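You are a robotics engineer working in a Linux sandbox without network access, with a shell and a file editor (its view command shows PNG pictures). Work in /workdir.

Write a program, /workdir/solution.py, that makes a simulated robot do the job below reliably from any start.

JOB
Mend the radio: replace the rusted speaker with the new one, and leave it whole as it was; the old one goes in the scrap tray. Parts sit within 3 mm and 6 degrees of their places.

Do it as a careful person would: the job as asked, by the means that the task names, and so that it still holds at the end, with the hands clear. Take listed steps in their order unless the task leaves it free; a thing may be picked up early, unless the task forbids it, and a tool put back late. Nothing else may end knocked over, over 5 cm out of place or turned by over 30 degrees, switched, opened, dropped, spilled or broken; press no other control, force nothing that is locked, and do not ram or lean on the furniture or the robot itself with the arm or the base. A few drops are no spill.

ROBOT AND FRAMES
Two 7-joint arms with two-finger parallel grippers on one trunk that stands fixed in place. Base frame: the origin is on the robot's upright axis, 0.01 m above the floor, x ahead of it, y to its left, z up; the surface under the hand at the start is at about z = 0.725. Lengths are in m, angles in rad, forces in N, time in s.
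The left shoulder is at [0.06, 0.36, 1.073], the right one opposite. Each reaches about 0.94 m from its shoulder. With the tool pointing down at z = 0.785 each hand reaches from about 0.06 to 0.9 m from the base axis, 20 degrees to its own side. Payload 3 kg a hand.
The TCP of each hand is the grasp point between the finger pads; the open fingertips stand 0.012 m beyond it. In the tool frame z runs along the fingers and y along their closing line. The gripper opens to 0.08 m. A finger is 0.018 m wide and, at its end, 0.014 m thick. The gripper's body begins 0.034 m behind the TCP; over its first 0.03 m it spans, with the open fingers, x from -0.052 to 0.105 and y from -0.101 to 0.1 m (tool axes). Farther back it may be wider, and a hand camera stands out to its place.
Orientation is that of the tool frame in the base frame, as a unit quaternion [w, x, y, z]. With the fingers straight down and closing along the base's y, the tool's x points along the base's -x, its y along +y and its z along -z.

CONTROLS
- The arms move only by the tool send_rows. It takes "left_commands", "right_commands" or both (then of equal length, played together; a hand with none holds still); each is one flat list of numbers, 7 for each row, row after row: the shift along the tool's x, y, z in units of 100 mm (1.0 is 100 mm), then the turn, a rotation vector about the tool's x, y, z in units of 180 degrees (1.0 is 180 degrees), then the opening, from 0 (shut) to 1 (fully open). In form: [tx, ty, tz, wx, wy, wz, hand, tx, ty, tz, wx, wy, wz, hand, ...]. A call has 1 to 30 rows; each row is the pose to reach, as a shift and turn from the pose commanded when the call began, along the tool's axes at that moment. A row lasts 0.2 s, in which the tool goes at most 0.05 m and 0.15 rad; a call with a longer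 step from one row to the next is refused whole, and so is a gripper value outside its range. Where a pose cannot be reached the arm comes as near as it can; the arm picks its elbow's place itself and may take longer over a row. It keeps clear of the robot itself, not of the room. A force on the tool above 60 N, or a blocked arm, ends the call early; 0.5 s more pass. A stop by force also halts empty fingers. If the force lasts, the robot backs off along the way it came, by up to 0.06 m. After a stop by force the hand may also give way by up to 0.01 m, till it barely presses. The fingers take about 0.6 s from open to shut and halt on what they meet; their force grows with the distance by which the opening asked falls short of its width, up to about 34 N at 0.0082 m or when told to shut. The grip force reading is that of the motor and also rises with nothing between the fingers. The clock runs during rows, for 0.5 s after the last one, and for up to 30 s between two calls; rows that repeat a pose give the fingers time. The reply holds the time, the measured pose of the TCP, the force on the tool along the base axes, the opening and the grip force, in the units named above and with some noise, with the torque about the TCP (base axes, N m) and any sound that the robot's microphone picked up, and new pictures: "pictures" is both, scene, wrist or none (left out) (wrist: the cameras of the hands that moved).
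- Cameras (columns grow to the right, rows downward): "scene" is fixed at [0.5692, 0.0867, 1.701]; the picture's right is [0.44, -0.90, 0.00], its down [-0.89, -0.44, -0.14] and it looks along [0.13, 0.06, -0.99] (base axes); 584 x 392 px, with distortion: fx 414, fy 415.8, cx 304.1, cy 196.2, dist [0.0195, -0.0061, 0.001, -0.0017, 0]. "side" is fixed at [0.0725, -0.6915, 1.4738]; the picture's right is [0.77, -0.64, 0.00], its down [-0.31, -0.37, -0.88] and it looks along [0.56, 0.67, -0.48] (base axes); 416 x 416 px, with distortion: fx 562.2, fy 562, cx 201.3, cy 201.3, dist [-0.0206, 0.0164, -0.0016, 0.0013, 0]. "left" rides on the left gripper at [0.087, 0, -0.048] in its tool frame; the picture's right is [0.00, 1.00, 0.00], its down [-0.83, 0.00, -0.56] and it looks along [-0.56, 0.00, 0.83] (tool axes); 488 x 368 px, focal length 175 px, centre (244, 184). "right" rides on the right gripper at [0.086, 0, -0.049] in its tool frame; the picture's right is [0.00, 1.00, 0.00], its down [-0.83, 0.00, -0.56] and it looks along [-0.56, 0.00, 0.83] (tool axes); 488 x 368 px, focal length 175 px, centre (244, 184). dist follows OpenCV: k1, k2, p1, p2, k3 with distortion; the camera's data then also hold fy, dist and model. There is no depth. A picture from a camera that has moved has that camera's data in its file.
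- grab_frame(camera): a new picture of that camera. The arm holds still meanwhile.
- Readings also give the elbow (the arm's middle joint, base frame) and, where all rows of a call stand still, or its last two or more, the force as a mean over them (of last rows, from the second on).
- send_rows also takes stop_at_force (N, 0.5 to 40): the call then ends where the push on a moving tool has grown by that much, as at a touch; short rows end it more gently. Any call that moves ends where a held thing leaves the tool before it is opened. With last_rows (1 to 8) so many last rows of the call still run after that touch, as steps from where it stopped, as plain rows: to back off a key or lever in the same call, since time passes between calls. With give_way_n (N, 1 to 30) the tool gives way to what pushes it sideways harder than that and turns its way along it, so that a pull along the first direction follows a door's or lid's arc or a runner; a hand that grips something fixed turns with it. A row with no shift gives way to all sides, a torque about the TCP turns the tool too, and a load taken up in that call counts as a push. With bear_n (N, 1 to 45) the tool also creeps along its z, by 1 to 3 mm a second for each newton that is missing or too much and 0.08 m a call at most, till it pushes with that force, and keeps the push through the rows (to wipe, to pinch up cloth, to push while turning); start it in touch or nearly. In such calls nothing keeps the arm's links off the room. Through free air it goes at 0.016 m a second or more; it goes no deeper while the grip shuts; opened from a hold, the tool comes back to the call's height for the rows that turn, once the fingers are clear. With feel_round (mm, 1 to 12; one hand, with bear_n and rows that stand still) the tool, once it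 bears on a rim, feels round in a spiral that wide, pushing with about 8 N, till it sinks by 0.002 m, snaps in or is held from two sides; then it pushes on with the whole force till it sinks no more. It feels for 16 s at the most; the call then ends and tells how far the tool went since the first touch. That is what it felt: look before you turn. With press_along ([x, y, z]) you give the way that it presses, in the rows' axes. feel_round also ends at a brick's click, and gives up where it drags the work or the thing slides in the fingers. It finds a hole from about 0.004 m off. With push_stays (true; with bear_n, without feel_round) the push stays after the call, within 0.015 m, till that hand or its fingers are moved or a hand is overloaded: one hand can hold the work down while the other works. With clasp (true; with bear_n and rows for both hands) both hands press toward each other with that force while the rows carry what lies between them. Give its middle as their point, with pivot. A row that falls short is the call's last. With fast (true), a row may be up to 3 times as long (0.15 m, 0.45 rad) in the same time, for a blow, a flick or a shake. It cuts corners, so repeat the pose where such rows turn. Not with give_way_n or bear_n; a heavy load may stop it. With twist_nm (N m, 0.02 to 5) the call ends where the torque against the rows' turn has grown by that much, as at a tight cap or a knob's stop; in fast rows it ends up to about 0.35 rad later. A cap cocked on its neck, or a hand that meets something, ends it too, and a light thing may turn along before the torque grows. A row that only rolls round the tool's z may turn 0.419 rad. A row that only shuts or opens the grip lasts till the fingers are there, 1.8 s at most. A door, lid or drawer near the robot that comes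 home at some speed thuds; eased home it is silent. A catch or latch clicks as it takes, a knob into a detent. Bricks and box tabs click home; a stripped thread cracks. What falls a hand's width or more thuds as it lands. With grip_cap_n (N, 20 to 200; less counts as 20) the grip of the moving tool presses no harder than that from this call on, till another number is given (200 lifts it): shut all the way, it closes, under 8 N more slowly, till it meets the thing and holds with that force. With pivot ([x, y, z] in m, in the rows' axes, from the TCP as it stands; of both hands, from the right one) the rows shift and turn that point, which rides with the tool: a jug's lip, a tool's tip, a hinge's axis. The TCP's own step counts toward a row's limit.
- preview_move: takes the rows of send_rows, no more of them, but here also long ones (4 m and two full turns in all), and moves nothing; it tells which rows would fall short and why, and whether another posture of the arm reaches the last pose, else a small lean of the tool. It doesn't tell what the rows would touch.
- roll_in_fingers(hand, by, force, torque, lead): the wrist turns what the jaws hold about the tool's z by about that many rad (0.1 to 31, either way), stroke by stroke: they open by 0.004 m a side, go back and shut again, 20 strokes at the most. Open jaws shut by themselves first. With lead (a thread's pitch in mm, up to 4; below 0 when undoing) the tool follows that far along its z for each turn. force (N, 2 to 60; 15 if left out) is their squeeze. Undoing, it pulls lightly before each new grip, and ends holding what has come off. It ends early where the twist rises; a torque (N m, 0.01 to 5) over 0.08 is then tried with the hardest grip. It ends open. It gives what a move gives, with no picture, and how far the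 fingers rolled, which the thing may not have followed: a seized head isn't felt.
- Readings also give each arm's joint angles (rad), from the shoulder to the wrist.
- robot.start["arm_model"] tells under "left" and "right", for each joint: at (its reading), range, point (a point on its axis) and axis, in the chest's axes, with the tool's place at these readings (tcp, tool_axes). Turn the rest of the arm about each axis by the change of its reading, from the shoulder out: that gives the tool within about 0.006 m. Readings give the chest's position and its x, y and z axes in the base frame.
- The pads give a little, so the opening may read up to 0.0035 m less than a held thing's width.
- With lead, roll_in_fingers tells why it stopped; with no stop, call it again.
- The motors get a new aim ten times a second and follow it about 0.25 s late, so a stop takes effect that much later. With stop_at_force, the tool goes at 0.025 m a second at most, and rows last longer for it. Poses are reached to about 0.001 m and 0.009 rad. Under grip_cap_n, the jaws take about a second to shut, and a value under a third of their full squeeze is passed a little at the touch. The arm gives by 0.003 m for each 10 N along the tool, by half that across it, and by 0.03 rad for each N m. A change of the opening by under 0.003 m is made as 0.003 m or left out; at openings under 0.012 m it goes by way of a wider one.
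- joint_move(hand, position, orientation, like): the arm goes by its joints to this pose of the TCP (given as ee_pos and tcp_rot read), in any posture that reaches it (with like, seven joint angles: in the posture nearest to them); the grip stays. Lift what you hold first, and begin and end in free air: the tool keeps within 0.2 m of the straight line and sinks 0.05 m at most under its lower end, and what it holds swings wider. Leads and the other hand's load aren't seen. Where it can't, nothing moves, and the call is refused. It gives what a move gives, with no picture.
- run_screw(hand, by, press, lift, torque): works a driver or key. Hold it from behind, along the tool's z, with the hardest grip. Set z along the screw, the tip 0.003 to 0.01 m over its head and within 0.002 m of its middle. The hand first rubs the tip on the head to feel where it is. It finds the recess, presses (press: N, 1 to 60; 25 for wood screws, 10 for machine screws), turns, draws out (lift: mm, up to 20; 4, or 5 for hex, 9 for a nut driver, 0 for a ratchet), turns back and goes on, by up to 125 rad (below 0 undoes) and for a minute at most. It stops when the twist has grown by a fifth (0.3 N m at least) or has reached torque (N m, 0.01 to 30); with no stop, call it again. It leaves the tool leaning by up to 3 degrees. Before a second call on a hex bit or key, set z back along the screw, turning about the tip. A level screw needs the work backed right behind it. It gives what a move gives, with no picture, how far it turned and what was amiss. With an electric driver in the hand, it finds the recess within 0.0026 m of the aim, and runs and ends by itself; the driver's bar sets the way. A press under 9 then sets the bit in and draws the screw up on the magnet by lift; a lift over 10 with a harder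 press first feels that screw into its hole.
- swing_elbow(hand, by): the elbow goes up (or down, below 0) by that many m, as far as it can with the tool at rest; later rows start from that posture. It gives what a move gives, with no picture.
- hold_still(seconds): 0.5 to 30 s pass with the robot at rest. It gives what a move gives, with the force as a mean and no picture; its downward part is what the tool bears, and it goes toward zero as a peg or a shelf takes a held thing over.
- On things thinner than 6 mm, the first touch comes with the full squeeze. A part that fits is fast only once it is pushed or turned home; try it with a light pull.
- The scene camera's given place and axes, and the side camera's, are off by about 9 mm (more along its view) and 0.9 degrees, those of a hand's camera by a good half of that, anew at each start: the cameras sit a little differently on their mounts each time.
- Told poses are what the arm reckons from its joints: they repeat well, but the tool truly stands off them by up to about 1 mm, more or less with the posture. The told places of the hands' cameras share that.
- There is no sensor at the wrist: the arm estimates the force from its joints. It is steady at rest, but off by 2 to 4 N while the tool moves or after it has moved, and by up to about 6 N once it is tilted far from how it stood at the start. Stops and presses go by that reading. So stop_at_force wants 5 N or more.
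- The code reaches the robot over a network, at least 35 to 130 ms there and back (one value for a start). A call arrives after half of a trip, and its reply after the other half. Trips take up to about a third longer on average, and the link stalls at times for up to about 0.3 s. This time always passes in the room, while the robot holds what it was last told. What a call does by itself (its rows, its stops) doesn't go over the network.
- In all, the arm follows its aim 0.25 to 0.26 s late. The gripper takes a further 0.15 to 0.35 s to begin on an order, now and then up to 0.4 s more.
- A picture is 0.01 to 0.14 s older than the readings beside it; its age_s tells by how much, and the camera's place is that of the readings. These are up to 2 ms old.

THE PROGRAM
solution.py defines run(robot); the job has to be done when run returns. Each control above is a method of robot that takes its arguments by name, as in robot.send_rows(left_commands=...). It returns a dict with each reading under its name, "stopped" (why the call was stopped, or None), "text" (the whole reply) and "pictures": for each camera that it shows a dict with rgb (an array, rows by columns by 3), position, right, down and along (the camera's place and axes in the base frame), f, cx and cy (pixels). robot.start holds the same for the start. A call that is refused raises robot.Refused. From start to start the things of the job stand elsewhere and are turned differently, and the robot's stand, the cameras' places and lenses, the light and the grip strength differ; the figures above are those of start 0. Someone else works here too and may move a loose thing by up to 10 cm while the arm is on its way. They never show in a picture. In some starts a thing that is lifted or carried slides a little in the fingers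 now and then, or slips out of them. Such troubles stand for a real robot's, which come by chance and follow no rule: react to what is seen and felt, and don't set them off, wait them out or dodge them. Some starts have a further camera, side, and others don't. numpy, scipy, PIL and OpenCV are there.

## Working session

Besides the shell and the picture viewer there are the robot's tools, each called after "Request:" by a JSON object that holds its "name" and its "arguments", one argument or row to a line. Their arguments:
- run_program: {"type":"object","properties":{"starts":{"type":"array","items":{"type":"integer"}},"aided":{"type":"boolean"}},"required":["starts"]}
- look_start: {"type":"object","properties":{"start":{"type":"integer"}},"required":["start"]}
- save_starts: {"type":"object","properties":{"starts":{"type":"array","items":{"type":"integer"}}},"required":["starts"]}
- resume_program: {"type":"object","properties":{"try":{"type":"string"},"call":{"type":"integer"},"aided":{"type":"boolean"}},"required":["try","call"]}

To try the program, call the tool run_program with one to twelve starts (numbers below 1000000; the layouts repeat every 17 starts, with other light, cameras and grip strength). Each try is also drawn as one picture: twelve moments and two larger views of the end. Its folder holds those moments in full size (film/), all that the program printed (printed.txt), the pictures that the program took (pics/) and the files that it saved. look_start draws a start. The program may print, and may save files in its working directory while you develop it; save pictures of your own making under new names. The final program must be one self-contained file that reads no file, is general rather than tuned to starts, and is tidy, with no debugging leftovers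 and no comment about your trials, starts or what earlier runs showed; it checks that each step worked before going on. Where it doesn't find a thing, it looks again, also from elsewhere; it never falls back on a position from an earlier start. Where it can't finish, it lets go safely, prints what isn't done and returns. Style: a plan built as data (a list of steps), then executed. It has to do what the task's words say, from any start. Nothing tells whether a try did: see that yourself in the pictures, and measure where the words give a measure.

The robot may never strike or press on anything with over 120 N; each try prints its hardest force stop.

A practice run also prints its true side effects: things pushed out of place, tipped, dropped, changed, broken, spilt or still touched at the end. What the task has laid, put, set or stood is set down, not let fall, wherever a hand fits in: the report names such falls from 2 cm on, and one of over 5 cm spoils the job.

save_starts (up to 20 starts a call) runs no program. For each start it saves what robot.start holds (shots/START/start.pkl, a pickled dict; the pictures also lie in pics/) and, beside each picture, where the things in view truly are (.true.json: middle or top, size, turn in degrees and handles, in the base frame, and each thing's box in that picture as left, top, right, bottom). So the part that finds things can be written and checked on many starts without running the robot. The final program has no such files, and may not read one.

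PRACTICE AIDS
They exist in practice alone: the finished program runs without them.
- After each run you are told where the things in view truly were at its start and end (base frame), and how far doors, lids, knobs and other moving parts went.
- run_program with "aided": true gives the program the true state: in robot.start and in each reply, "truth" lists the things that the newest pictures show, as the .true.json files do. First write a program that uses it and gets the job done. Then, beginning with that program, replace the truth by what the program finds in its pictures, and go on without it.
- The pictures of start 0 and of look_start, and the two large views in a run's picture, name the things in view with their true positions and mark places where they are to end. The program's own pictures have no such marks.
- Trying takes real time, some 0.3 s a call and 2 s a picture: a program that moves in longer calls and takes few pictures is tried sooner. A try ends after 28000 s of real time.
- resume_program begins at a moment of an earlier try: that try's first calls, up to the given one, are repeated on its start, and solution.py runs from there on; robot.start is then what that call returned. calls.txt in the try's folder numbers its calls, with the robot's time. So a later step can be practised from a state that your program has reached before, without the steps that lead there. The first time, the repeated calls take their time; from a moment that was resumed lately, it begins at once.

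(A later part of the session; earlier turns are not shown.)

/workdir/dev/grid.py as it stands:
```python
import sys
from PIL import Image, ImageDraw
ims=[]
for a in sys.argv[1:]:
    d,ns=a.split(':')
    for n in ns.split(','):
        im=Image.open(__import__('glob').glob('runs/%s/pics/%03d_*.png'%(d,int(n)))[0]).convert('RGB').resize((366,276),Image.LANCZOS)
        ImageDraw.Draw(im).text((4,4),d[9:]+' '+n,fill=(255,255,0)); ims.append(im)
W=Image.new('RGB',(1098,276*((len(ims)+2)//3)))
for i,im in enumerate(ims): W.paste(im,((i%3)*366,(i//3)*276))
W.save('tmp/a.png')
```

```bash
cd /workdir && cat src/f_job.py
```

```text
# ---------------------------------------------------------------- the job

# A part that does not go in is offered again with each of these small shifts.
NUDGES = [(0, 0), (0, 0), (1, 0), (-1, 0), (0, 1), (0, -1),
          (2, 0), (-2, 0), (1, 1), (-1, -1), (1, -1), (-1, 1)]
# The radio goes in with its antenna end first, and up to the stop there before the other end comes down.
INTO_HOLDER = motion([(0, y, z, pitch, 0, 0)
                      for y, z, pitch in ((-2, 21, -4), (-2, 9, -4), (0.9, 5.5, -2), (0.7, 1.4, 0))])

Hold = namedtuple('Hold', 'arm tool width')  # the tool's pose in the frame of a thing's place


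def tool_for(thing, grip, pose=None):
    """The tool's pose for a grip on a thing, as it lies or at another pose."""
    height = grip.floor * thing.scale + 1 + fingertip_depth(grip.lean)
    place = thing.pose if pose is None else pose
    return place @ at(0, grip.y * thing.scale, height) @ pointing_down(grip.yaw, grip.lean)


def hold_for(arm, thing, grip):
    return Hold(arm, tool_for(thing, grip, np.eye(4)), grip.width * thing.scale)


def hold_on(thing):
    return Hold(thing.carrier, inv(thing.offset), thing.carrier.width)


def laid(thing, hold, most=1):
    """The pose in which a held thing meets a floor: as nearly upright as the hand allows, or less."""
    hand = hand_points(hold.width + 20)
    for share in np.linspace(most, 0, 16):
        pose = between(swing(hold.tool[:3, 2] + 1e-6, (0, 0, -1)), np.eye(4), share)
        pose = at(*-(pose @ thing.middle)[:2, 3] + thing.middle[:2, 3]) @ pose
        lowest = thing.moved_to(pose).points[:, 2].min()
        under = lowest - (carry(pose @ hold.tool, hand)[:, 2] - 4 * (hand[:, 2] < -30)).min()
        if under < 9:
            break
    return raised(pose, max(under, 0) - lowest)


class Job(Bench):
    def __init__(self, robot):
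        super().__init__(robot)
        self.first_views = []

    # -- choosing places and grips

    def grips_of(self, thing):
        if thing is not self.radio:
            return PARTS[thing.name].grips
        reaches = self.left.spare_reach(tool_for(thing, RADIO_GRIPS[0], self.seat('radio'))) > 5
        return RADIO_GRIPS[:1] if reaches else RADIO_GRIPS[1:]

    def parking_holds(self, thing, hold):
        """How a hand with this hold would lay a thing down, and how the left one would take it again."""
        return [hold._replace(tool=laid(thing, hold) @ hold.tool),
                hold_for(self.left, thing, self.grips_of(thing)[0])]

    def clash(self, tool, opening, obstacles):
        """How much of a hand would be among the obstacles."""
        points = carry(tool, hand_points(opening))
        heights = obstacles[self.cells(points)]
        return np.maximum(self.table + heights + 4 * (heights > 0) - points[:, 2], 0).sum()

    def free_places(self, thing, holds, near, spare, margin, ignore=(), turn=0):
        """Poses on bare table, nearest first, at which these holds on a thing have the reach and the room."""
        obstacles = self.obstacles(thing, *ignore)
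        room = np.minimum(self.room(obstacles == 0), self.room(self.table_top()) - 25)
        yaw = yaw_of(self.things['holder'].pose) + turn
        yaw -= holds[0].arm.overturn(yaw + yaw_of(holds[0].tool))
        footprint = thing.moved_to(at(yaw=yaw)).points[:, :2]
        spots = self.AREA[::2, ::2][room[::2, ::2] > margin]
        least_room = in_batches(lambda some: room[self.cells(some[:, None] + footprint)].min(1), spots)
        spots, obstacles = spots[least_room > margin], widen(obstacles, 1)
        for x, y in spots[np.argsort(norm(spots - near, axis=1))]:
            pose = at(x, y, self.table, yaw)
            if all(arm.spare_reach(pose @ tool) > spare and not self.clash(pose @ tool, width + 20, obstacles)
                   for arm, tool, width in holds):
                yield pose

    def best_place(self, thing, holds, near, ignore=(), turns=(0,)):
        """A free place, well within reach and with room round it if there is one."""
        return next((place for turn in turns for spare, margin in ((70, 24), (45, 22), (25, 20), (12, 10))
                     for place in self.free_places(thing, holds, near, spare, margin, ignore, turn)), None)

    def choose_grip(self, thing):
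        """An arm and a grip for a thing: the left hand's plain grip, if that has the reach and the room."""
        if thing.carrier:
            return self.left, self.grips_of(thing)[0]
        turns = sorted(range(-90, 91, 15), key=abs) if thing.shape.round else (0, 180)
        leans = (0,) if thing is self.radio else (0, 10, -10, 17, -20, 22, 27)
        obstacles, grips, options = self.obstacles(thing), self.grips_of(thing), []
        for lean, arm, turn, grip in itertools.product(leans, (self.left, self.right), turns, grips):
            grip = grip._replace(yaw=grip.yaw + turn, lean=grip.lean + lean)
            tool = tool_for(thing, grip)
            spare = arm.spare_reach(tool)
            if spare > 3 and not arm.overturn(yaw_of(tool)):
                cost = 2 * self.clash(tool, self.opening_for(thing, grip), obstacles) + max(0, 18 - spare)
                options.append((cost, arm, grip))
        if not options:
            raise Trouble(f'no hand can get at the {thing.name}')
        return min(options, key=lambda option: option[0])[1:]

    def opening_for(self, thing, grip):
        """Deep in the housing, its end wall leaves the fingers little room beside a round part."""
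        width = grip.width * thing.scale
        if thing.shape.round and thing.carrier is self.radio:
            return min(width / 2 + LEDGE_DISTANCE * thing.scale - 14, width + 5)
        return width + 15

    # -- handling

    def locate(self, thing, view):
        """Updates a resting thing, and the radio if it lies in that; tells whether it was near its place."""
        outer, before = thing.carrier or thing, thing.pose
        if not (self.track(outer, view) or self.half_hidden(outer, view)):
            self.misses['sight', outer.name] += 1
            self.lose(outer, f'the {outer.name} is not where it was')
        if apart(before, thing.pose)[0] > 15:
            return False
        if thing.carrier and thing.name not in self.snapped and not self.track(thing, view, 3):
            self.lose(thing, f'the {thing.name} is not in its seat')
        return True

    def still_there(self, thing, view):
        others = self.others(thing) + view.hands
        return quality(refine(view, thing, others, thing.pose, (0.7, 0.7, 0.3, 0, 0, 0.5))) > 0.8

    def half_hidden(self, thing, view):
        """Tells whether a thing that keeps getting lost from sight merely shows poorly behind the load."""
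        often_lost = self.misses['sight', thing.name] > 1
        return often_lost and self.held_by(self.left) and self.still_there(thing, view)

    def inspect(self, thing):
        middle = (thing.pose @ at(z=thing.shape.high[2] / 2))[:3, 3]
        if thing.carrier:
            middle = (self.radio.pose @ at(0, 5, 35))[:3, 3]
        return self.locate(thing, self.look_at(self.left, middle, 140, yaw_of(self.radio.pose), 82))

    def poise(self, arm, thing, grip):
        """Brings the open fingertips to just above a thing."""
        side = (0, 0.8, -0.8, 1.4, -1.4)[self.misses['grasp', thing.name] % 5]
        depth = (thing.shape.high[2] - grip.floor) * thing.scale + 3
        goal = raised(tool_for(thing, grip), depth) @ at(y=side)
        arm.move(raised(goal, arm.aim[2, 3] - goal[2, 3]))
        if arm.move(goal, step=5, touch=9):
            self.lose(thing, f'the hand met something above the {thing.name}')
        arm.settle(goal, 0.5 if thing.shape.round and thing.carrier else 0.9)
        return depth

    def grasp(self, arm, thing, grip, depth):
        """Lowers the poised fingers round a thing and shuts them; gives its pose in the tool's frame."""
        goal = tool_for(thing, grip)
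        thing.touch()
        if arm.rise(-depth, step=3, touch=7):
            if arm.pose[2, 3] > goal[2, 3] + 2.5:
                self.misses['grasp', thing.name] += 1
                self.lose(thing, f'a finger met something beside the {thing.name}')
            arm.rise(0.7)
        if not arm.shut_on(grip.width * thing.scale, 2.5):
            self.lose(thing, f'the fingers missed the {thing.name}')
        thing.askew, thing.fallen = arm is self.right or grip != self.grips_of(thing)[0], False
        x, _, z, _, pitch, _ = steps_of(inv(arm.pose) @ goal)
        return motion([x, 0, z, 0, pitch, 0]) @ inv(tool_for(thing, grip, np.eye(4)))

    def lift(self, arm):
        """Draws a held thing straight up, clear of what it lay in."""
        thing = self.held_by(arm)
        if thing.name in self.snapped:
            raise Trouble(f'the {thing.name} has snapped in')
        height = self.clearing(arm.pose, carry(inv(arm.pose), thing.points), self.relief(self.standing()))
        arm.rise(max(height - arm.pose[2, 3], 8), step=5, rest=1)

    def pick_up(self, thing):
        for _ in range(4):
            if thing.shape.round:
                thing.put(at(*thing.pose[:3, 3], yaw_of(self.radio.pose)), thing.carrier)
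            arm, grip = self.choose_grip(thing)
            self.stand_by(self.other(arm))
            self.travel(arm, raised(tool_for(thing, grip), 70), self.opening_for(thing, grip))
            if not self.locate(thing, self.look(arm)):
                continue
            depth = self.poise(arm, thing, grip)
            if self.still_there(thing.carrier or thing, self.look(arm)):
                thing.carrier, thing.offset = arm, self.grasp(arm, thing, grip, depth)
                return self.lift(arm)
        raise Trouble(f'the {thing.name} keeps moving')

    def fetch(self, thing):
        """Gets a thing squarely into the left hand's plain grip, laying it down in between if need be."""
        for _ in range(4):
            if not isinstance(thing.carrier, Arm):
                self.pick_up(thing)
            if not thing.askew:
                return
            self.park(thing)
        raise Trouble(f'the {thing.name} cannot be gripped squarely')

    def let_go(self, arm, pose, carrier=None):
        """Leaves a thing at a pose, backs off and feels that the fingers are empty."""
        thing = self.held_by(arm)
        offset = thing.offset
        thing.put(pose, carrier)
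        thing.touch()
        opening = self.opening_for(thing, self.grips_of(thing)[0]) if carrier else arm.width + 16
        arm.open_to(opening)
        arm.advance(-45, step=8)
        if not arm.feels_empty():
            thing.carrier, thing.offset, thing.askew, arm.load = arm, offset, True, arm.width
            raise Trouble(f'the {thing.name} clings to a finger')

    def set_down(self, thing, place, lie):
        """Puts a held thing down on the table or the tray's floor; gives a picture of it."""
        arm, goal = thing.carrier, place @ lie @ inv(thing.offset)
        self.travel(arm, raised(goal, HEADROOM + 4))
        arm.rise(-HEADROOM - 11, step=3, touch=7)
        early = arm.pose[2, 3] > goal[2, 3] + 7
        self.let_go(arm, at(*(arm.pose - goal)[:2, 3]) @ place)
        view = self.look(arm)
        if early:
            self.bare[self.cells(thing.points)] = False
            self.lose(thing, f'the {thing.name} came to rest too high')
        return view

    def park(self, thing):
        """Lays a held thing upright on the table where the left hand can take it again."""
        near = self.places.get(thing.name, thing.pose)[:2, 3]
        if tilt_of(thing.offset) < 180 - FROM_BELOW:
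            self.hand_over(thing)
        lie, holds = laid(thing, hold_on(thing)), self.parking_holds(thing, hold_on(thing))
        place = self.best_place(thing, holds, near, turns=(0, 45, -45, 90, -90, 135, -135, 180))
        if place is None:
            raise Trouble(f'there is no room for the {thing.name}')
        view = self.set_down(thing, place, lie)
        if tilt_of(lie) > 5:
            self.inspect(thing)
        else:
            self.locate(thing, view)
        thing.touch()

    def lower_into(self, thing, place, way):
        """Lowers a held thing between its guides by these poses over its place; tells whether it got down."""
        arm = thing.carrier
        nudge = np.multiply(NUDGES[self.misses['fit', thing.name] % len(NUDGES)], 0.9)
        start, *onward = (place @ pose @ inv(thing.offset) @ at(*nudge) for pose in (*way, at(z=-1)))
        arm.move(raised(start, 8))
        if not arm.move(start, step=4, touch=7):
            arm.settle(start, 0.5)
            arm.move(*onward, step=2.5, touch=7)
        self.radio.touch()
        gaps = (thing.points - thing.moved_to(place).points)[:, 2]
        if thing.name in self.snapped or (gaps.mean() < 1.8 if thing is self.radio else gaps.max() < 2.7):
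            return True
        self.misses['fit', thing.name] += 1
        arm.rise(way[0][2, 3] + 7, step=5)
        return False

    def bear_down(self, arm, force, slant=0):
        """Brings the push of touching fingers to a force, unless a snap fit gives before."""
        snapped = self.snapped
        for _ in range(12):
            if abs(norm(arm.force) - force) < 3 or self.snapped != snapped:
                break
            arm.strain(force, slant)

    def touch_down(self, arm, goal):
        """Sets the fingertips on a surface at about the goal."""
        if not arm.move(raised(goal, 8), step=5, touch=9):
            arm.settle(raised(goal, 8), 1)
        if not arm.rise(-20, step=3, touch=7) or arm.pose[2, 3] > goal[2, 3] + 5:
            raise Trouble('the radio is not as high as it should be there')

    def pull(self, thing, puller, holder):
        """Grips a snapped part and pulls ever harder until it gives, while the other hand bears down."""
        snap = PARTS[thing.name].snap
        offset = self.grasp(puller, thing, snap.pull, self.poise(puller, thing, snap.pull))
        idle, gripped = puller.force[2], puller.pose
        for _ in range(45):
            pull, risen = idle - puller.force[2], puller.pose[2, 3] - gripped[2, 3]
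            if pull > 48 or risen > (7 if thing.name in self.snapped else 4):  # any lower, it may catch again
                break
            more = np.clip(18 - pull / 2, 2, 8)  # a hard pull nearly tips the radio, so it grows slowly
            with suppress(Overload):
                self.bear_down(holder, min(1.5 * pull + 16, 53), snap.down_slant)
                puller.strain(idle - pull - more, snap.pull_slant)
        if thing.name in self.snapped and risen > 7 and pull < 4:
            self.count_snaps(-1)
        if thing.name in self.snapped or not puller.load:
            puller.move(gripped, step=2)
            raise Trouble(f'the {thing.name} does not come off')
        thing.carrier, thing.offset = puller, offset
        puller.move(raised(gripped, puller.pose[2, 3] - gripped[2, 3]), step=4)

    def pull_off(self, thing):
        """Undoes a snap fit: one hand holds the radio down, the other pulls the part."""
< truncated lines 296-405 >
...f.park(other)
                return thing.put(other.pose @ lie if bears_it else thing.pose)
        self.drag_free(thing)

    def hand_over(self, thing):
        """Rights a thing that is held upside down by passing it to the other hand."""
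        giver = thing.carrier
        taker, held = self.other(giver), inv(thing.offset)
        meeting = at(*self.places.get('radio', self.seat('radio'))[:2, 3], self.table + 190)
        facing = {arm: meeting @ motion([0, 0, 0, -90 * arm.sign, 0, 0]) for arm in (giver, taker)}

        def cost(option):
            pinch, pose = option
            return pinch.cost + 0.2 * max(apart(facing[arm] @ pointing_down(), pose @ tool)[1]
                                          for arm, tool in ((giver, held), (taker, pinch.tool)))

        ways = pinches(thing.moved_to(np.eye(4)), giver.hand(held), -100)[:30]
        if not ways:
            raise Trouble(f'the {thing.name} cannot be handed over')
        poses = facing[taker] @ lattice(None, None, None, None, None, (180, 15))
        pinch, pose = min(itertools.product(ways, poses), key=cost)
        pinch = pinch._replace(tool=pose @ pinch.tool)
        self.clear_hands()
        giver.move(pose @ held @ at(z=-100), pose @ held, step=30)
        giver.settle(pose @ held, 0.7)
        taker.move(pinch.tool @ at(z=-140), pinch.tool @ at(z=-35), opening=pinch.opening)
        try:
            self.close_on(taker, thing, pinch, touch=16)  # a level hand feels forces poorly
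            giver.open_to(giver.width + 16)
        finally:
            giver.advance(-140, step=15)
        self.stand_by(giver)
        taker.move(meeting @ pointing_down(-45 * taker.sign))

    def scrapped(self, thing):
        points = carry(inv(self.tray.pose), thing.points)
        return (thing.name == 'old speaker' and not thing.carrier and points[:, 2].mean() < TRAY_RIM
                and np.all(np.abs(points[:, :2]) < self.tray.shape.high[:2]))

    def rests_well(self, thing):
        """Tells whether a thing that was found lies upright on the table or in its seat, and notes that."""
        seat = self.seat(thing.name)
        x, y, z, *_ = steps_of(inv(seat) @ thing.pose)
        turn = 0 if thing.shape.round else wrap(yaw_of(thing.pose) - yaw_of(seat))
        lowest, highest = np.sort(carry(thing.frame, thing.shape.corner * (1, 1, 0))[:, 2])[[0, -1]]
        if highest - lowest < 2.5 and np.all(np.abs([x, y, z, turn]) < (2.2, 2.2, 3, 3)):
            thing.put(level(thing.pose, seat[2, 3]), None if thing is self.radio else self.radio)
        elif thing.pose[2, 2] > 0 and highest < self.table + 4:
            thing.put(level(thing.pose, self.table))
        else:
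            return False
        return True

    def retrieve(self, thing, overviews=()):
        """Finds a lost thing and, unless it rests well, takes it as it lies and lays it on the table."""
        for _ in range(5):
            self.find(thing, overviews)
            overviews, at_rest = (), self.rests_well(thing)
            way = None if at_rest else self.choose_pinch(thing)
            if at_rest or self.scrapped(thing) and not (way and thing.fallen):
                thing.lost = False
                return
            if not way:
                self.make_room(thing)
                continue
            arm, pinch = way
            self.misses['pinch', thing.name] += 1
            thing.fallen = False
            self.stand_by(self.other(arm))
            self.travel(arm, pinch.tool @ at(z=-55), pinch.opening)
            self.close_on(arm, thing, pinch)
            self.lift(arm)
            if thing.name == 'old speaker':
                return
            thing.lost = True
            self.park(thing)
        raise Trouble(f'no hand can get at the {thing.name}')

    def gather(self):
        """Gets back whatever is lost, with empty hands."""
        for thing in self.things.values():
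            if thing.lost:
                self.empty_hands()
                if thing is self.tray:
                    self.find_tray(self.lookouts(thing.pose[:2, 3]))
                else:
                    self.retrieve(thing)

    def take_stock(self):
        """Looks whether the radio and the parts on the table still lie where they were left."""
        self.empty_hands()
        self.clear_hands()
        for name in ('radio', *PARTS):
            thing = self.things.get(name)
            if thing and not (thing.carrier or thing.lost or self.scrapped(thing)):
                with suppress(Trouble):
                    self.inspect(thing)

    def empty_hands(self):
        for arm in (self.left, self.right):
            if self.held_by(arm):
                self.park(self.held_by(arm))

    # -- the steps of the plan

    def survey(self):
        """Finds the radio, the tray, the new speaker and the free parts of the table."""
        self.stand_by(self.right)
        self.look(self.left)
        self.look(self.right)
        self.things = {}
        views = list(self.lookouts())
        self.measure_table()
        self.things['radio'] = self.radio = radio = self.find_radio(views)
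        self.first_views = self.measure_radio([(-70, 62), (0, 60), (0, 88)])
        self.things['holder'] = Thing(HOLDER, radio.pose, radio.scale, 'holder')
        self.find_tray(views)
        for name, part in PARTS.items():
            self.things[name] = Thing(part.shape, self.home(name), radio.scale, name)
            self.things[name].carrier = radio
        self.things['new speaker'].put(at(z=self.table))
        self.retrieve(self.things['new speaker'], views)

    def choose_places(self):
        """Keeps a place for the radio where both hands reach it, and one for the battery."""
        radio, battery, speaker = (self.things[name] for name in ('radio', 'battery', 'new speaker'))
        on_radio = [hold_for(self.right, radio, PARTS[name].snap.down) for name in ('clip', 'chassis')]
        on_radio.append(hold_for(self.left, radio, *self.grips_of(radio)))
        on_battery = self.parking_holds(battery, hold_for(self.right, battery, PARTS['battery'].snap.pull))
        spots = self.free_places(radio, on_radio, radio.pose[:2, 3], 45, 28, [speaker])
        for place, ignore in itertools.product(itertools.islice(spots, 0, 40, 4), ([], [speaker])):
            self.places = {'radio': place}
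            beside = self.best_place(battery, on_battery, place[:2, 3], ignore)
            if beside is not None:
                self.places['battery'] = beside
                return
        raise Trouble('there is no room to work on the table')

    def make_handy(self, name):
        """Moves a loose part that is in the way, or that the left hand can't take plainly."""
        thing = self.things[name]
        if not thing.carrier:
            crowded = widen(self.obstacles(thing), 3)[self.cells(thing.points)].any()
            kept, self.places = self.places, {}
            arm, grip = self.choose_grip(thing)
            try:
                if crowded or arm is self.right or grip.lean:
                    self.pick_up(thing)
            finally:
                self.places = kept
        if thing.carrier:
            self.park(thing)

    def radio_to_work_place(self):
        radio = self.radio
        if not radio.carrier and max(apart(radio.pose, self.places['radio'])) > 20:
            self.pick_up(radio)
        if radio.carrier:
            self.locate(radio, self.set_down(radio, self.places['radio'], laid(radio, hold_on(radio))))

    def measure_again(self):
        """Views of the radio from all sides give a better size for it and its parts."""
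        radio, holder = self.radio, self.things['holder']
        self.measure_radio([(-90, 60), (0, 88), (0, 50), (70, 62)])
        for name in PARTS:
            thing = self.things[name]
            thing.scale, thing.sightings = radio.scale, []
            if thing.carrier:
                thing.offset = self.home(name)
        at_first = radio.moved_to(holder.pose)
        for view in self.first_views:
            self.track(at_first, view, 3)
        holder.scale = radio.scale
        holder.put(at_first.pose)

    def take_out(self, name):
        thing = self.things[name]
        if name in self.snapped:
            self.pull_off(thing)
        elif thing.carrier is self.radio:
            self.pick_up(thing)
        self.make_handy(name)
        self.places.pop(name, None)

    def scrap(self, name):
        thing, arm = self.things[name], self.left
        if not self.scrapped(thing):
            if thing.carrier is not arm:
                self.fetch(thing)
            lie = laid(thing, hold_on(thing), most=0)
            floor = at(*self.tray.pose[:2, 3], self.table + TRAY_FLOOR, -yaw_of(lie @ inv(thing.offset)))
            self.travel(arm, raised(floor, TRAY_RIM + 10) @ lie @ inv(thing.offset))
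            self.check_tray(self.look(arm))
            view = self.set_down(thing, floor, lie)
            self.check_tray(view)
            self.locate(thing, view)
        if not self.scrapped(thing):
            self.lose(thing, f'the {name} is not in the tray')

    def insert(self, thing):
        part, radio, arm = PARTS[thing.name], self.radio, self.left
        for tries in range(1, 7):
            if not (thing.carrier or radio.sightings):  # with the part in the hand, less of the radio shows
                self.inspect(radio)
            self.fetch(thing)
            height = max((62 - part.home[1]) * radio.scale, 20) + 6
            self.travel(arm, raised(self.seat(thing.name), height) @ inv(thing.offset))
            view = self.look(arm)
            self.track_held(arm, view)
            if self.locate(radio, view) and not thing.askew:
                if part.hugs and tries > 1:
                    self.things[part.base].sightings = []
                    self.track(self.things[part.base], view, 2)
                way = at(z=part.entry * radio.scale + 3), at(z=1.4)
                if self.lower_into(thing, self.seat(thing.name), way):
                    return self.let_go(arm, self.seat(thing.name), radio)
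                if tries % 2 == 0:
                    self.park(thing)
        if part.base:
            self.things[part.base].lost = True
        raise Trouble(f'the {thing.name} does not go in')

    def put_in(self, name):
        thing, part = self.things[name], PARTS[name]
        if part.base:
            self.put_in(part.base)
        if thing.carrier is not self.radio or thing.fallen:
            self.insert(thing)
            if not (self.inspect(thing) or self.inspect(thing)):
                raise Trouble('the radio keeps moving')
        if part.snap and name not in self.snapped:
            self.press_home(thing)
            if name not in self.snapped:
                self.pick_up(thing)
                raise Trouble(f'the {name} does not snap in')
        if part.snap:
            thing.offset = self.home(name)

    def radio_to_holder(self):
        radio, arm, place = self.radio, self.left, self.things['holder'].pose
        for tries in range(1, 7):
            if not radio.carrier and max(apart(radio.pose, place)) < 3:
                return
            self.fetch(radio)
            self.travel(arm, raised(place, 14 + HEADROOM) @ inv(radio.offset))
            self.track_held(arm, self.look(arm))
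            if radio.askew:
                continue
            if self.lower_into(radio, place, INTO_HOLDER):
                self.let_go(arm, place)
                self.inspect(radio)
            radio.askew = tries % 2 == 0
        raise Trouble('the radio does not go into its holder')

    def clear_hands(self):
        for arm in (self.right, self.left):
            self.stand_by(arm)

    def release(self, arm):
        """Lowers whatever is between the shut fingers until it rests, and leaves it there."""
        if arm.opening == 0 and arm.width > 1:
            arm.open_to(0)
        if arm.opening == 0 and arm.width > 1:
            arm.rise(self.table - arm.aim[2, 3], step=5, touch=7)
            arm.open_to(arm.width + 8)

    def withdraw(self, arm):
        """Gets a hand without a load up and clear, and feels that nothing came with it."""
        height = min(self.table + 120 - arm.aim[2, 3], 80)
        if height > 0 and arm.rise(height, step=5, touch=20):
            arm.open_to(arm.width + 6)
            arm.advance(-20, step=5)
            raise Trouble(f'the {arm.side} hand was caught')
        if not arm.feels_empty():
            raise Trouble(f'something came up with the {arm.side} hand')

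    def let_go_of_all(self):
        for arm in (self.left, self.right):
            self.release(arm)

    def recover(self):
        """After trouble: notes what has left the fingers, and gets the hands without a load clear."""
        free = [arm for arm in (self.left, self.right) if not (arm.load and self.held_by(arm))]
        for name, thing in self.things.items():
            if name in self.snapped:
                free += [thing.carrier] * (isinstance(thing.carrier, Arm) and thing.carrier not in free)
                thing.put(self.radio.pose @ self.home(name), self.radio)
                thing.lost = thing.fallen = False
            elif thing.carrier in free:
                thing.put(thing.pose)
                thing.lost = thing.fallen = True
                self.radio.touch()
        for arm in free:
            self.release(arm)
        for arm in free:
            self.withdraw(arm)


STACK = ['clip', 'battery', 'chassis', 'can', 'board', 'ring']
PLAN = [
    (Job.survey,),
    (Job.choose_places,),
    (Job.make_handy, 'new speaker'),
    (Job.radio_to_work_place,),
    (Job.measure_again,),
    *[(Job.take_out, name) for name in STACK],
    (Job.scrap, 'old speaker'),
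    (Job.put_in, 'new speaker'),
    *[(Job.put_in, name) for name in reversed(STACK)],
    (Job.radio_to_holder,),
    (Job.clear_hands,),
]


def describe(step):
    return ' '.join([step[0].__name__.replace('_', ' '), *step[1:]])


def attempt(job, step, tries=10):
    """Does a step, mending what goes wrong on the way; tells whether that worked."""
    for count in range(tries):
        try:
            if count:
                job.recover()
                if count % 3 == 0:
                    job.take_stock()
                job.gather()
            step[0](job, *step[1:])
            return True
        except (*FAULTS, job.robot.Refused) as trouble:
            print(f'{describe(step)}: {trouble}')
    return False


def give_up(job):
    for action in (job.recover, job.empty_hands, job.recover, job.let_go_of_all, job.clear_hands):
        with suppress(*FAULTS, job.robot.Refused):
            action()


def run(robot):
    job = Job(robot)
    for index, step in enumerate(PLAN):
        if not attempt(job, step):
            give_up(job)
            print('Not done: ' + ', '.join(map(describe, PLAN[index:])))
            return
    print('The radio is mended.')
```

```bash
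cd /workdir && sed -n 296,406p src/f_job.py
```

```text
        radio, snap = self.radio, PARTS[thing.name].snap
        puller, holder = (self.left, self.right)[::1 if snap.puller == 'left' else -1]
        self.inspect(radio)
        self.radio_to_work_place()
        self.travel(self.left, raised(self.two_hand_tools(thing, radio.pose)[self.left], 40))
        tools = self.two_hand_tools(thing, radio.pose)
        self.travel(holder, raised(tools[holder], 40), snap.down.width * radio.scale)
        self.travel(puller, raised(tools[puller], 40), self.opening_for(thing, snap.pull))
        self.touch_down(holder, tools[holder])
        try:
            self.pull(thing, puller, holder)
        finally:
            holder.move(tools[holder], step=6)
            holder.open_to(holder.width + 9)
            holder.advance(-35, step=6)
            self.stand_by(holder)
        self.lift(puller)

    def two_hand_tools(self, thing, pose):
        """Where each hand goes to pull a part off the radio at that pose."""
        snap = PARTS[thing.name].snap
        puller, holder = (self.left, self.right)[::1 if snap.puller == 'left' else -1]
        gap = (PARTS[thing.name].home[0] + snap.pull.y - snap.down.y) * (1 - thing.scale)
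        return {puller: tool_for(thing, snap.pull, pose @ self.home(thing.name)),
                holder: tool_for(self.radio, snap.down, pose @ at(y=-gap))}

    def press_home(self, thing):
        """Presses a part that rests on its catch until it snaps in."""
        arm, part = self.left, PARTS[thing.name]
        y = 0 if thing.name != 'clip' else part.grips[0].y
        top = 1e3 - cast(np.array([0, y, 1e3]), np.array([[0, 0, -1]]), [Thing(part.shape, np.eye(4))])[0][0]
        goal = tool_for(thing, Grip(y, top, 0, -90, 0))
        self.travel(arm, raised(goal, 40), 0)
        self.touch_down(arm, goal)
        if thing.name not in self.snapped:
            self.bear_down(arm, 54)
        arm.rise(50, step=6)
        thing.touch()

    # -- things that have fallen or been moved

    def surroundings(self, thing):
        things = [*self.standing(thing), Thing(FITTINGS, self.radio.pose, self.radio.scale)]
        return [other for other in things
                if apart(other.pose, thing.pose)[0] < other.radius + thing.radius + 120]

    def choose_pinch(self, thing):
        """An arm and a pinch for a thing that lies anyhow, or None; after a miss, likely another one."""
        if thing is self.radio and tilt_of(thing.pose) < 35:
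            arm, grip = self.choose_grip(thing)
            return arm, Pinch(0, tool_for(thing, grip) @ at(z=-14), grip.width * thing.scale, 80, 14)
        unknown = self.obstacles(*self.things.values())
        jitter = 3 * self.misses['pinch', thing.name]
        options = [(pinch.cost + 6 * (arm is self.right) + jitter * self.random.normal(), arm, pinch)
                   for pinch in pinches(thing, self.surroundings(thing), self.table)
                   for arm in (self.left, self.right) if not arm.overturn(yaw_of(pinch.tool))
                   and min(arm.spare_reach(pinch.tool @ at(z=back)) for back in (0, -55)) > 8]
        return next(((arm, pinch) for _, arm, pinch in sorted(options, key=lambda option: option[0])
                     if not self.clash(pinch.tool, pinch.opening, unknown)), None)

    def close_on(self, arm, thing, pinch, touch=7):
        """Slides the open fingers round a thing and takes it."""
        near = pinch.tool @ at(z=-3)
        if arm.move(near, step=5, touch=touch + 2):
            arm.advance(-50, step=8)
            raise Trouble(f'the hand met something on its way to the {thing.name}')
        arm.settle(near, 0.7)
        if arm.advance(pinch.depth + 3, step=3, touch=touch):
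            arm.advance(-0.7)
        if not arm.shut_on(pinch.width, 6):
            arm.advance(-50, step=8)
            raise Trouble(f'the fingers missed the {thing.name}')
        offset = inv(arm.pose) @ thing.pose
        thing.carrier, thing.offset = arm, at(y=(inv(pinch.tool) @ arm.pose)[1, 3]) @ offset
        thing.lost, thing.askew = False, True

    def drag_free(self, thing):
        """With the fingertips on its top, draws a thing away from what stands round it."""
        arm, middle = self.left, (thing.pose @ thing.middle)[:3, 3]
        free = self.table + self.obstacles(thing) < thing.points[:, 2].max() - 3
        shifts = lattice((20, 4), (20, 4), None, None, None, None)
        comfort = np.sqrt(np.minimum(self.room(free), 35))[self.cells(carry(shifts, thing.points))]
        shift = shifts[comfort.sum(1).argmax()]
        across = range(-24, 25, 4)
        steps = np.array(list(itertools.product(across, across, range(-120, 121, 15), (0, 20, -20))))
        tools = np.array([at(*middle + (x, y, 0)) @ pointing_down(yaw, lean) for x, y, yaw, lean in steps])
        own = free_travel(tools, hand_points(0), [thing])
        room = np.minimum(*(free_travel(ends, hand_points(0), self.surroundings(thing), 1.2) - own
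                            for ends in (tools, shift @ tools)))
        ahead = shift[:, 3] * (1, 1, 0, 0) * (self.misses['drag', thing.name] % 2)
        cost = norm(steps * (1, 1, 0.02, 0.4) - ahead, axis=1) - 5 * np.minimum(room, 2)
        best = np.argmin(cost + 999 * (arm.spare_reach(tools) < 8))
        self.misses['drag', thing.name] += 1
        self.travel(arm, tools[best] @ at(z=own[best] - 50), 0)
        arm.advance(60, step=5, touch=6)
        pressing = raised(arm.aim, -1.3)
        arm.move(pressing, shift @ pressing, step=3, touch=18)
        arm.rise(60, step=8)
        self.radio.touch()

    def make_room(self, thing):
        """Takes away a part that lies against or under a thing; failing that, drags the thing free."""
        near = widen(self.relief([thing]), 4) > 0
        for other in self.others(thing):
            bears_it = other.carrier and other.radius > 2 * thing.radius
            loose = not (other.carrier or other.lost or self.scrapped(other))
            if other.name in PARTS and (bears_it or loose) and near[self.cells(other.points)].any():
                lie = inv(other.pose) @ thing.pose
                self.pick_up(other)
                self.park(other)
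                return thing.put(other.pose @ lie if bears_it else thing.pose)
```

```bash
cd /workdir && cat src/e_spinch.py
```

```text
# ---------------------------------------------------------------- gripping a thing that lies any way up

Pinch = namedtuple('Pinch', 'cost tool width opening depth')
FROM_BELOW = 110  # a tool that is turned further than this from a thing's top holds it upside down


def free_travel(tools, points, things, margin=0):
    """How far each tool can go along its z before one of these points on it meets a thing."""
    starts, travel = carry(tools @ at(z=-200), points), np.full(len(tools), 400.0)
    for thing in things:
        back = inv(thing.frame)
        origins, rays = carry(back, starts).T, (back[:3, :3] @ tools[:, :3, 2].T)[:, None]
        for solid in thing.shape.solids:
            if solid.colour != 'any':
                grown = solid._replace(low=solid.low - margin, high=solid.high + margin)
                travel = np.minimum(travel, enter(grown, origins, rays)[0].min(0))
    return travel - 200


def opposite_faces(thing):
    """For each pair of faces: their normal, their distance and points midway between them."""
    for solid in thing.shape.solids:
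        half = (solid.high - solid.low) / 2
        if solid.colour == 'any' or half.min() < 0.5:
            continue
        sides = [(spin, 0) for spin in range(0, 180, 15)] if solid.round else [(0, 0), (0, 1)]
        for spin, axis in [*sides, (0, 2)]:
            frame = thing.frame @ at(*solid.low + half, spin)
            extents = half * ((0, 0, 1) if solid.round and axis == 0 else np.arange(3) != axis)
            points = np.array(list(itertools.product(*(np.linspace(-e, e, int(e + 1.9)) for e in extents))))
            if solid.round:
                points = points[norm(points[:, :2], axis=1) <= half[0]]
            yield unit(frame[:3, axis]), 2 * thing.scale * half[axis], carry(frame, points)


def approaches(normal, points):
    """Tool poses from above that close along a normal, with the fingertips level with the first points."""
    tools = []
    for closing, lean in itertools.product((normal, -normal), (0, 12, -12, 24, -24, 35, -36, -50)):
        turn = pointing_down(np.degrees(np.arctan2(-closing[0], closing[1])), lean)
        turn = swing(turn[:3, 1], closing) @ turn
        x, y, z = carry(inv(turn), points).T
        for along in np.linspace(x.min() - 3, x.max() + 3, 3 + 2 * int(np.ptp(x) / 16)):
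            tools.append(turn @ at(along, y[0], z[np.abs(x - along) < 6].min() - fingertip_depth(0)))
    return np.array(tools)


def pinches(thing, obstacles, floor):
    """The ways to take a thing between two fingers among obstacles, best first."""
    found = []
    for normal, width, points in opposite_faces(thing):
        if width > 68 or abs(normal[2]) > 0.75:
            continue
        tools = approaches(normal, points)
        local = inv(thing.pose) @ tools
        slant, turned = (np.degrees(np.arccos(np.clip(-poses[:, 2, 2], -1, 1))) for poses in (tools, local))
        cost = 0.15 * slant + 0.3 * np.abs((inv(local) @ at(*thing.scale * thing.shape.balance))[:, 0, 3])
        cost += np.where(turned < FROM_BELOW, 0.3 * np.maximum(turned - 25, 0), 30 + 0.2 * (180 - turned))
        cost += 6 * (np.ptp(points @ thing.pose[:3, 2]) < 5) + 10 * np.abs(local[:, 2, 1])
        for play in (14, 9, 5):
            hand = np.concatenate([hand_points(width + play), hand_points(width + 2)])
            to_floor = (carry(tools, hand)[..., 2].min(1) - floor - 1 - slant / 15) / -tools[:, 2, 2]
            depth = reduce(np.minimum, (free_travel(tools, hand, obstacles, 1.2), to_floor,
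                                        free_travel(tools, hand, [thing]) - 0.7, 9))
            total = cost + 3 * np.maximum(7.5 - depth, 0) + 70 / play
            found += [Pinch(total[k], tools[k], width, width + play, depth[k])
                      for k in np.flatnonzero(depth > 4)]
    return sorted(found, key=lambda pinch: pinch.cost)
```

```bash
cd /workdir && ls runs/101_start3036/pics | grep png | tr '\n' ' ' | cut -c1-3500; echo; sed -n 150,260p runs/101_start3036/calls.txt | cut -c1-110
```

```text
000_left.png 000_right.png 000_scene.png 000_side.png 002_left.png 003_right.png 006_left.png 008_left.png 010_left.png 013_left.png 015_left.png 023_left.png 026_left.png 028_left.png 030_left.png 033_left.png 035_left.png 038_left.png 041_left.png 044_left.png 057_left.png 060_left.png 064_left.png 077_left.png 080_left.png 082_left.png 085_left.png 087_left.png 090_left.png 125_left.png 128_left.png 173_right.png 177_left.png 213_left.png 215_left.png 222_left.png 233_left.png 235_left.png 239_left.png 251_left.png 253_left.png 256_left.png 268_left.png 270_left.png 272_left.png 279_left.png 281_left.png 283_left.png 290_left.png 292_left.png 294_left.png 301_left.png 303_left.png 305_left.png 312_left.png 314_left.png 316_left.png 328_left.png 330_left.png 332_left.png 339_left.png 341_left.png 343_left.png 350_left.png 352_left.png 354_left.png 361_left.png 363_left.png 365_left.png 371_left.png 373_left.png 376_left.png 388_left.png 390_left.png 393_left.png 395_left.png 397_left.png 399_left.png 401_left.png 403_left.png 405_left.png 407_left.png 414_left.png 416_left.png 418_left.png 424_left.png 427_left.png 429_left.png 435_left.png 437_left.png 439_left.png 446_left.png 448_left.png 450_left.png 462_left.png 464_left.png 466_left.png 472_left.png 474_left.png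 476_left.png 483_left.png 485_left.png 487_left.png 493_left.png 495_left.png 497_left.png 504_left.png 506_left.png 508_left.png 519_left.png 521_left.png 524_left.png 530_left.png 532_left.png 534_left.png 540_left.png 542_left.png 545_left.png 551_left.png 553_left.png 555_left.png 561_left.png 563_left.png 565_left.png 578_left.png 580_left.png 582_left.png 584_left.png 586_left.png 588_left.png 590_left.png 592_left.png 594_left.png 596_left.png 603_left.png 605_left.png 607_left.png 613_left.png 615_left.png 617_left.png 624_left.png 626_left.png 628_left.png 634_left.png 636_left.png 638_left.png 649_left.png 652_left.png 654_left.png 660_left.png 662_left.png 664_left.png 670_left.png 672_left.png 674_left.png 681_left.png 683_left.png 685_left.png 691_left.png 693_left.png 695_left.png 706_left.png 708_left.png 711_left.png 717_left.png 719_left.png 721_left.png 727_left.png 729_left.png 731_left.png 737_left.png 739_left.png 742_left.png 748_left.png 750_left.png 752_left.png 764_left.png 766_left.png 768_left.png 770_left.png 772_left.png 774_left.png 776_left.png 779_left.png 781_left.png 783_left.png 789_left.png 791_left.png 793_left.png 799_left.png 801_left.png 803_left.png 809_left.png 811_left.png 814_left.png 816_left.png 

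150 250.8 s send_rows
151 252.8 s send_rows
152 254.5 s send_rows
153 255.3 s send_rows
154 256.9 s send_rows
155 258.7 s send_rows
156 260.1 s send_rows
157 261.4 s send_rows
158 262.4 s send_rows
159 263.2 s send_rows
160 264.4 s send_rows
161 265.3 s send_rows
162 266.1 s send_rows
163 267.3 s send_rows
164 268.2 s send_rows
165 269.2 s send_rows
166 270.9 s send_rows
167 271.7 s send_rows
168 273.6 s send_rows
169 275.0 s send_rows
170 276.8 s send_rows
171 280.5 s send_rows
172 283.5 s send_rows
173 290.0 s send_rows
174 292.1 s send_rows
175 293.3 s send_rows
176 295.1 s send_rows
177 297.1 s send_rows
178 298.7 s send_rows
179 298.8 s grab_frame
180 302.5 s send_rows
181 302.6 s grab_frame
182 303.6 s send_rows
183 306.6 s send_rows
184 307.3 s send_rows
185 308.1 s send_rows
186 308.9 s send_rows
187 309.7 s send_rows
188 309.7 s grab_frame
189 311.1 s send_rows
190 312.5 s send_rows
191 314.7 s send_rows
192 317.8 s send_rows
193 320.1 s send_rows
194 321.4 s send_rows
195 323.2 s send_rows
196 325.2 s send_rows
197 326.8 s send_rows
198 326.8 s grab_frame
199 329.1 s send_rows
200 329.1 s grab_frame
201 330.4 s send_rows
202 333.4 s send_rows
203 333.5 s grab_frame
204 334.9 s send_rows
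205 336.8 s send_rows
206 339.7 s send_rows
207 346.5 s send_rows
208 348.6 s send_rows
209 350.7 s send_rows
210 352.1 s send_rows
211 353.8 s send_rows
212 355.2 s send_rows
213 357.0 s send_rows
214 357.1 s grab_frame
215 360.6 s send_rows
216 360.7 s grab_frame
217 361.7 s send_rows
218 364.8 s send_rows
219 364.9 s grab_frame
220 366.3 s send_rows
221 367.7 s send_rows
222 370.3 s send_rows
223 371.6 s send_rows
224 374.2 s send_rows
225 375.1 s send_rows
226 376.1 s send_rows
227 377.7 s send_rows
228 379.4 s send_rows
229 382.6 s send_rows
230 382.7 s grab_frame
231 385.5 s send_rows
232 385.5 s grab_frame
233 388.4 s send_rows
234 388.4 s grab_frame
235 400.6 s send_rows
236 403.9 s send_rows
237 405.1 s send_rows
238 407.3 s send_rows
239 409.9 s send_rows
240 409.9 s grab_frame
241 412.7 s send_rows
242 412.8 s grab_frame
243 415.6 s send_rows
244 415.7 s grab_frame
245 426.9 s send_rows
246 430.0 s send_rows
247 432.2 s send_rows
248 434.4 s send_rows
249 438.2 s send_rows
250 438.2 s grab_frame
251 441.1 s send_rows
252 441.1 s grab_frame
253 443.9 s send_rows
254 444.0 s grab_frame
255 467.8 s send_rows
256 470.9 s send_rows
257 472.7 s send_rows
258 474.9 s send_rows
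259 477.4 s send_rows
260 477.5 s grab_frame
```

```bash
cd /workdir && python3 dev/grid.py 101_start3036:251,253,256,268,270,272,279,281,283,290,292,294
```

```text
(no output)
```

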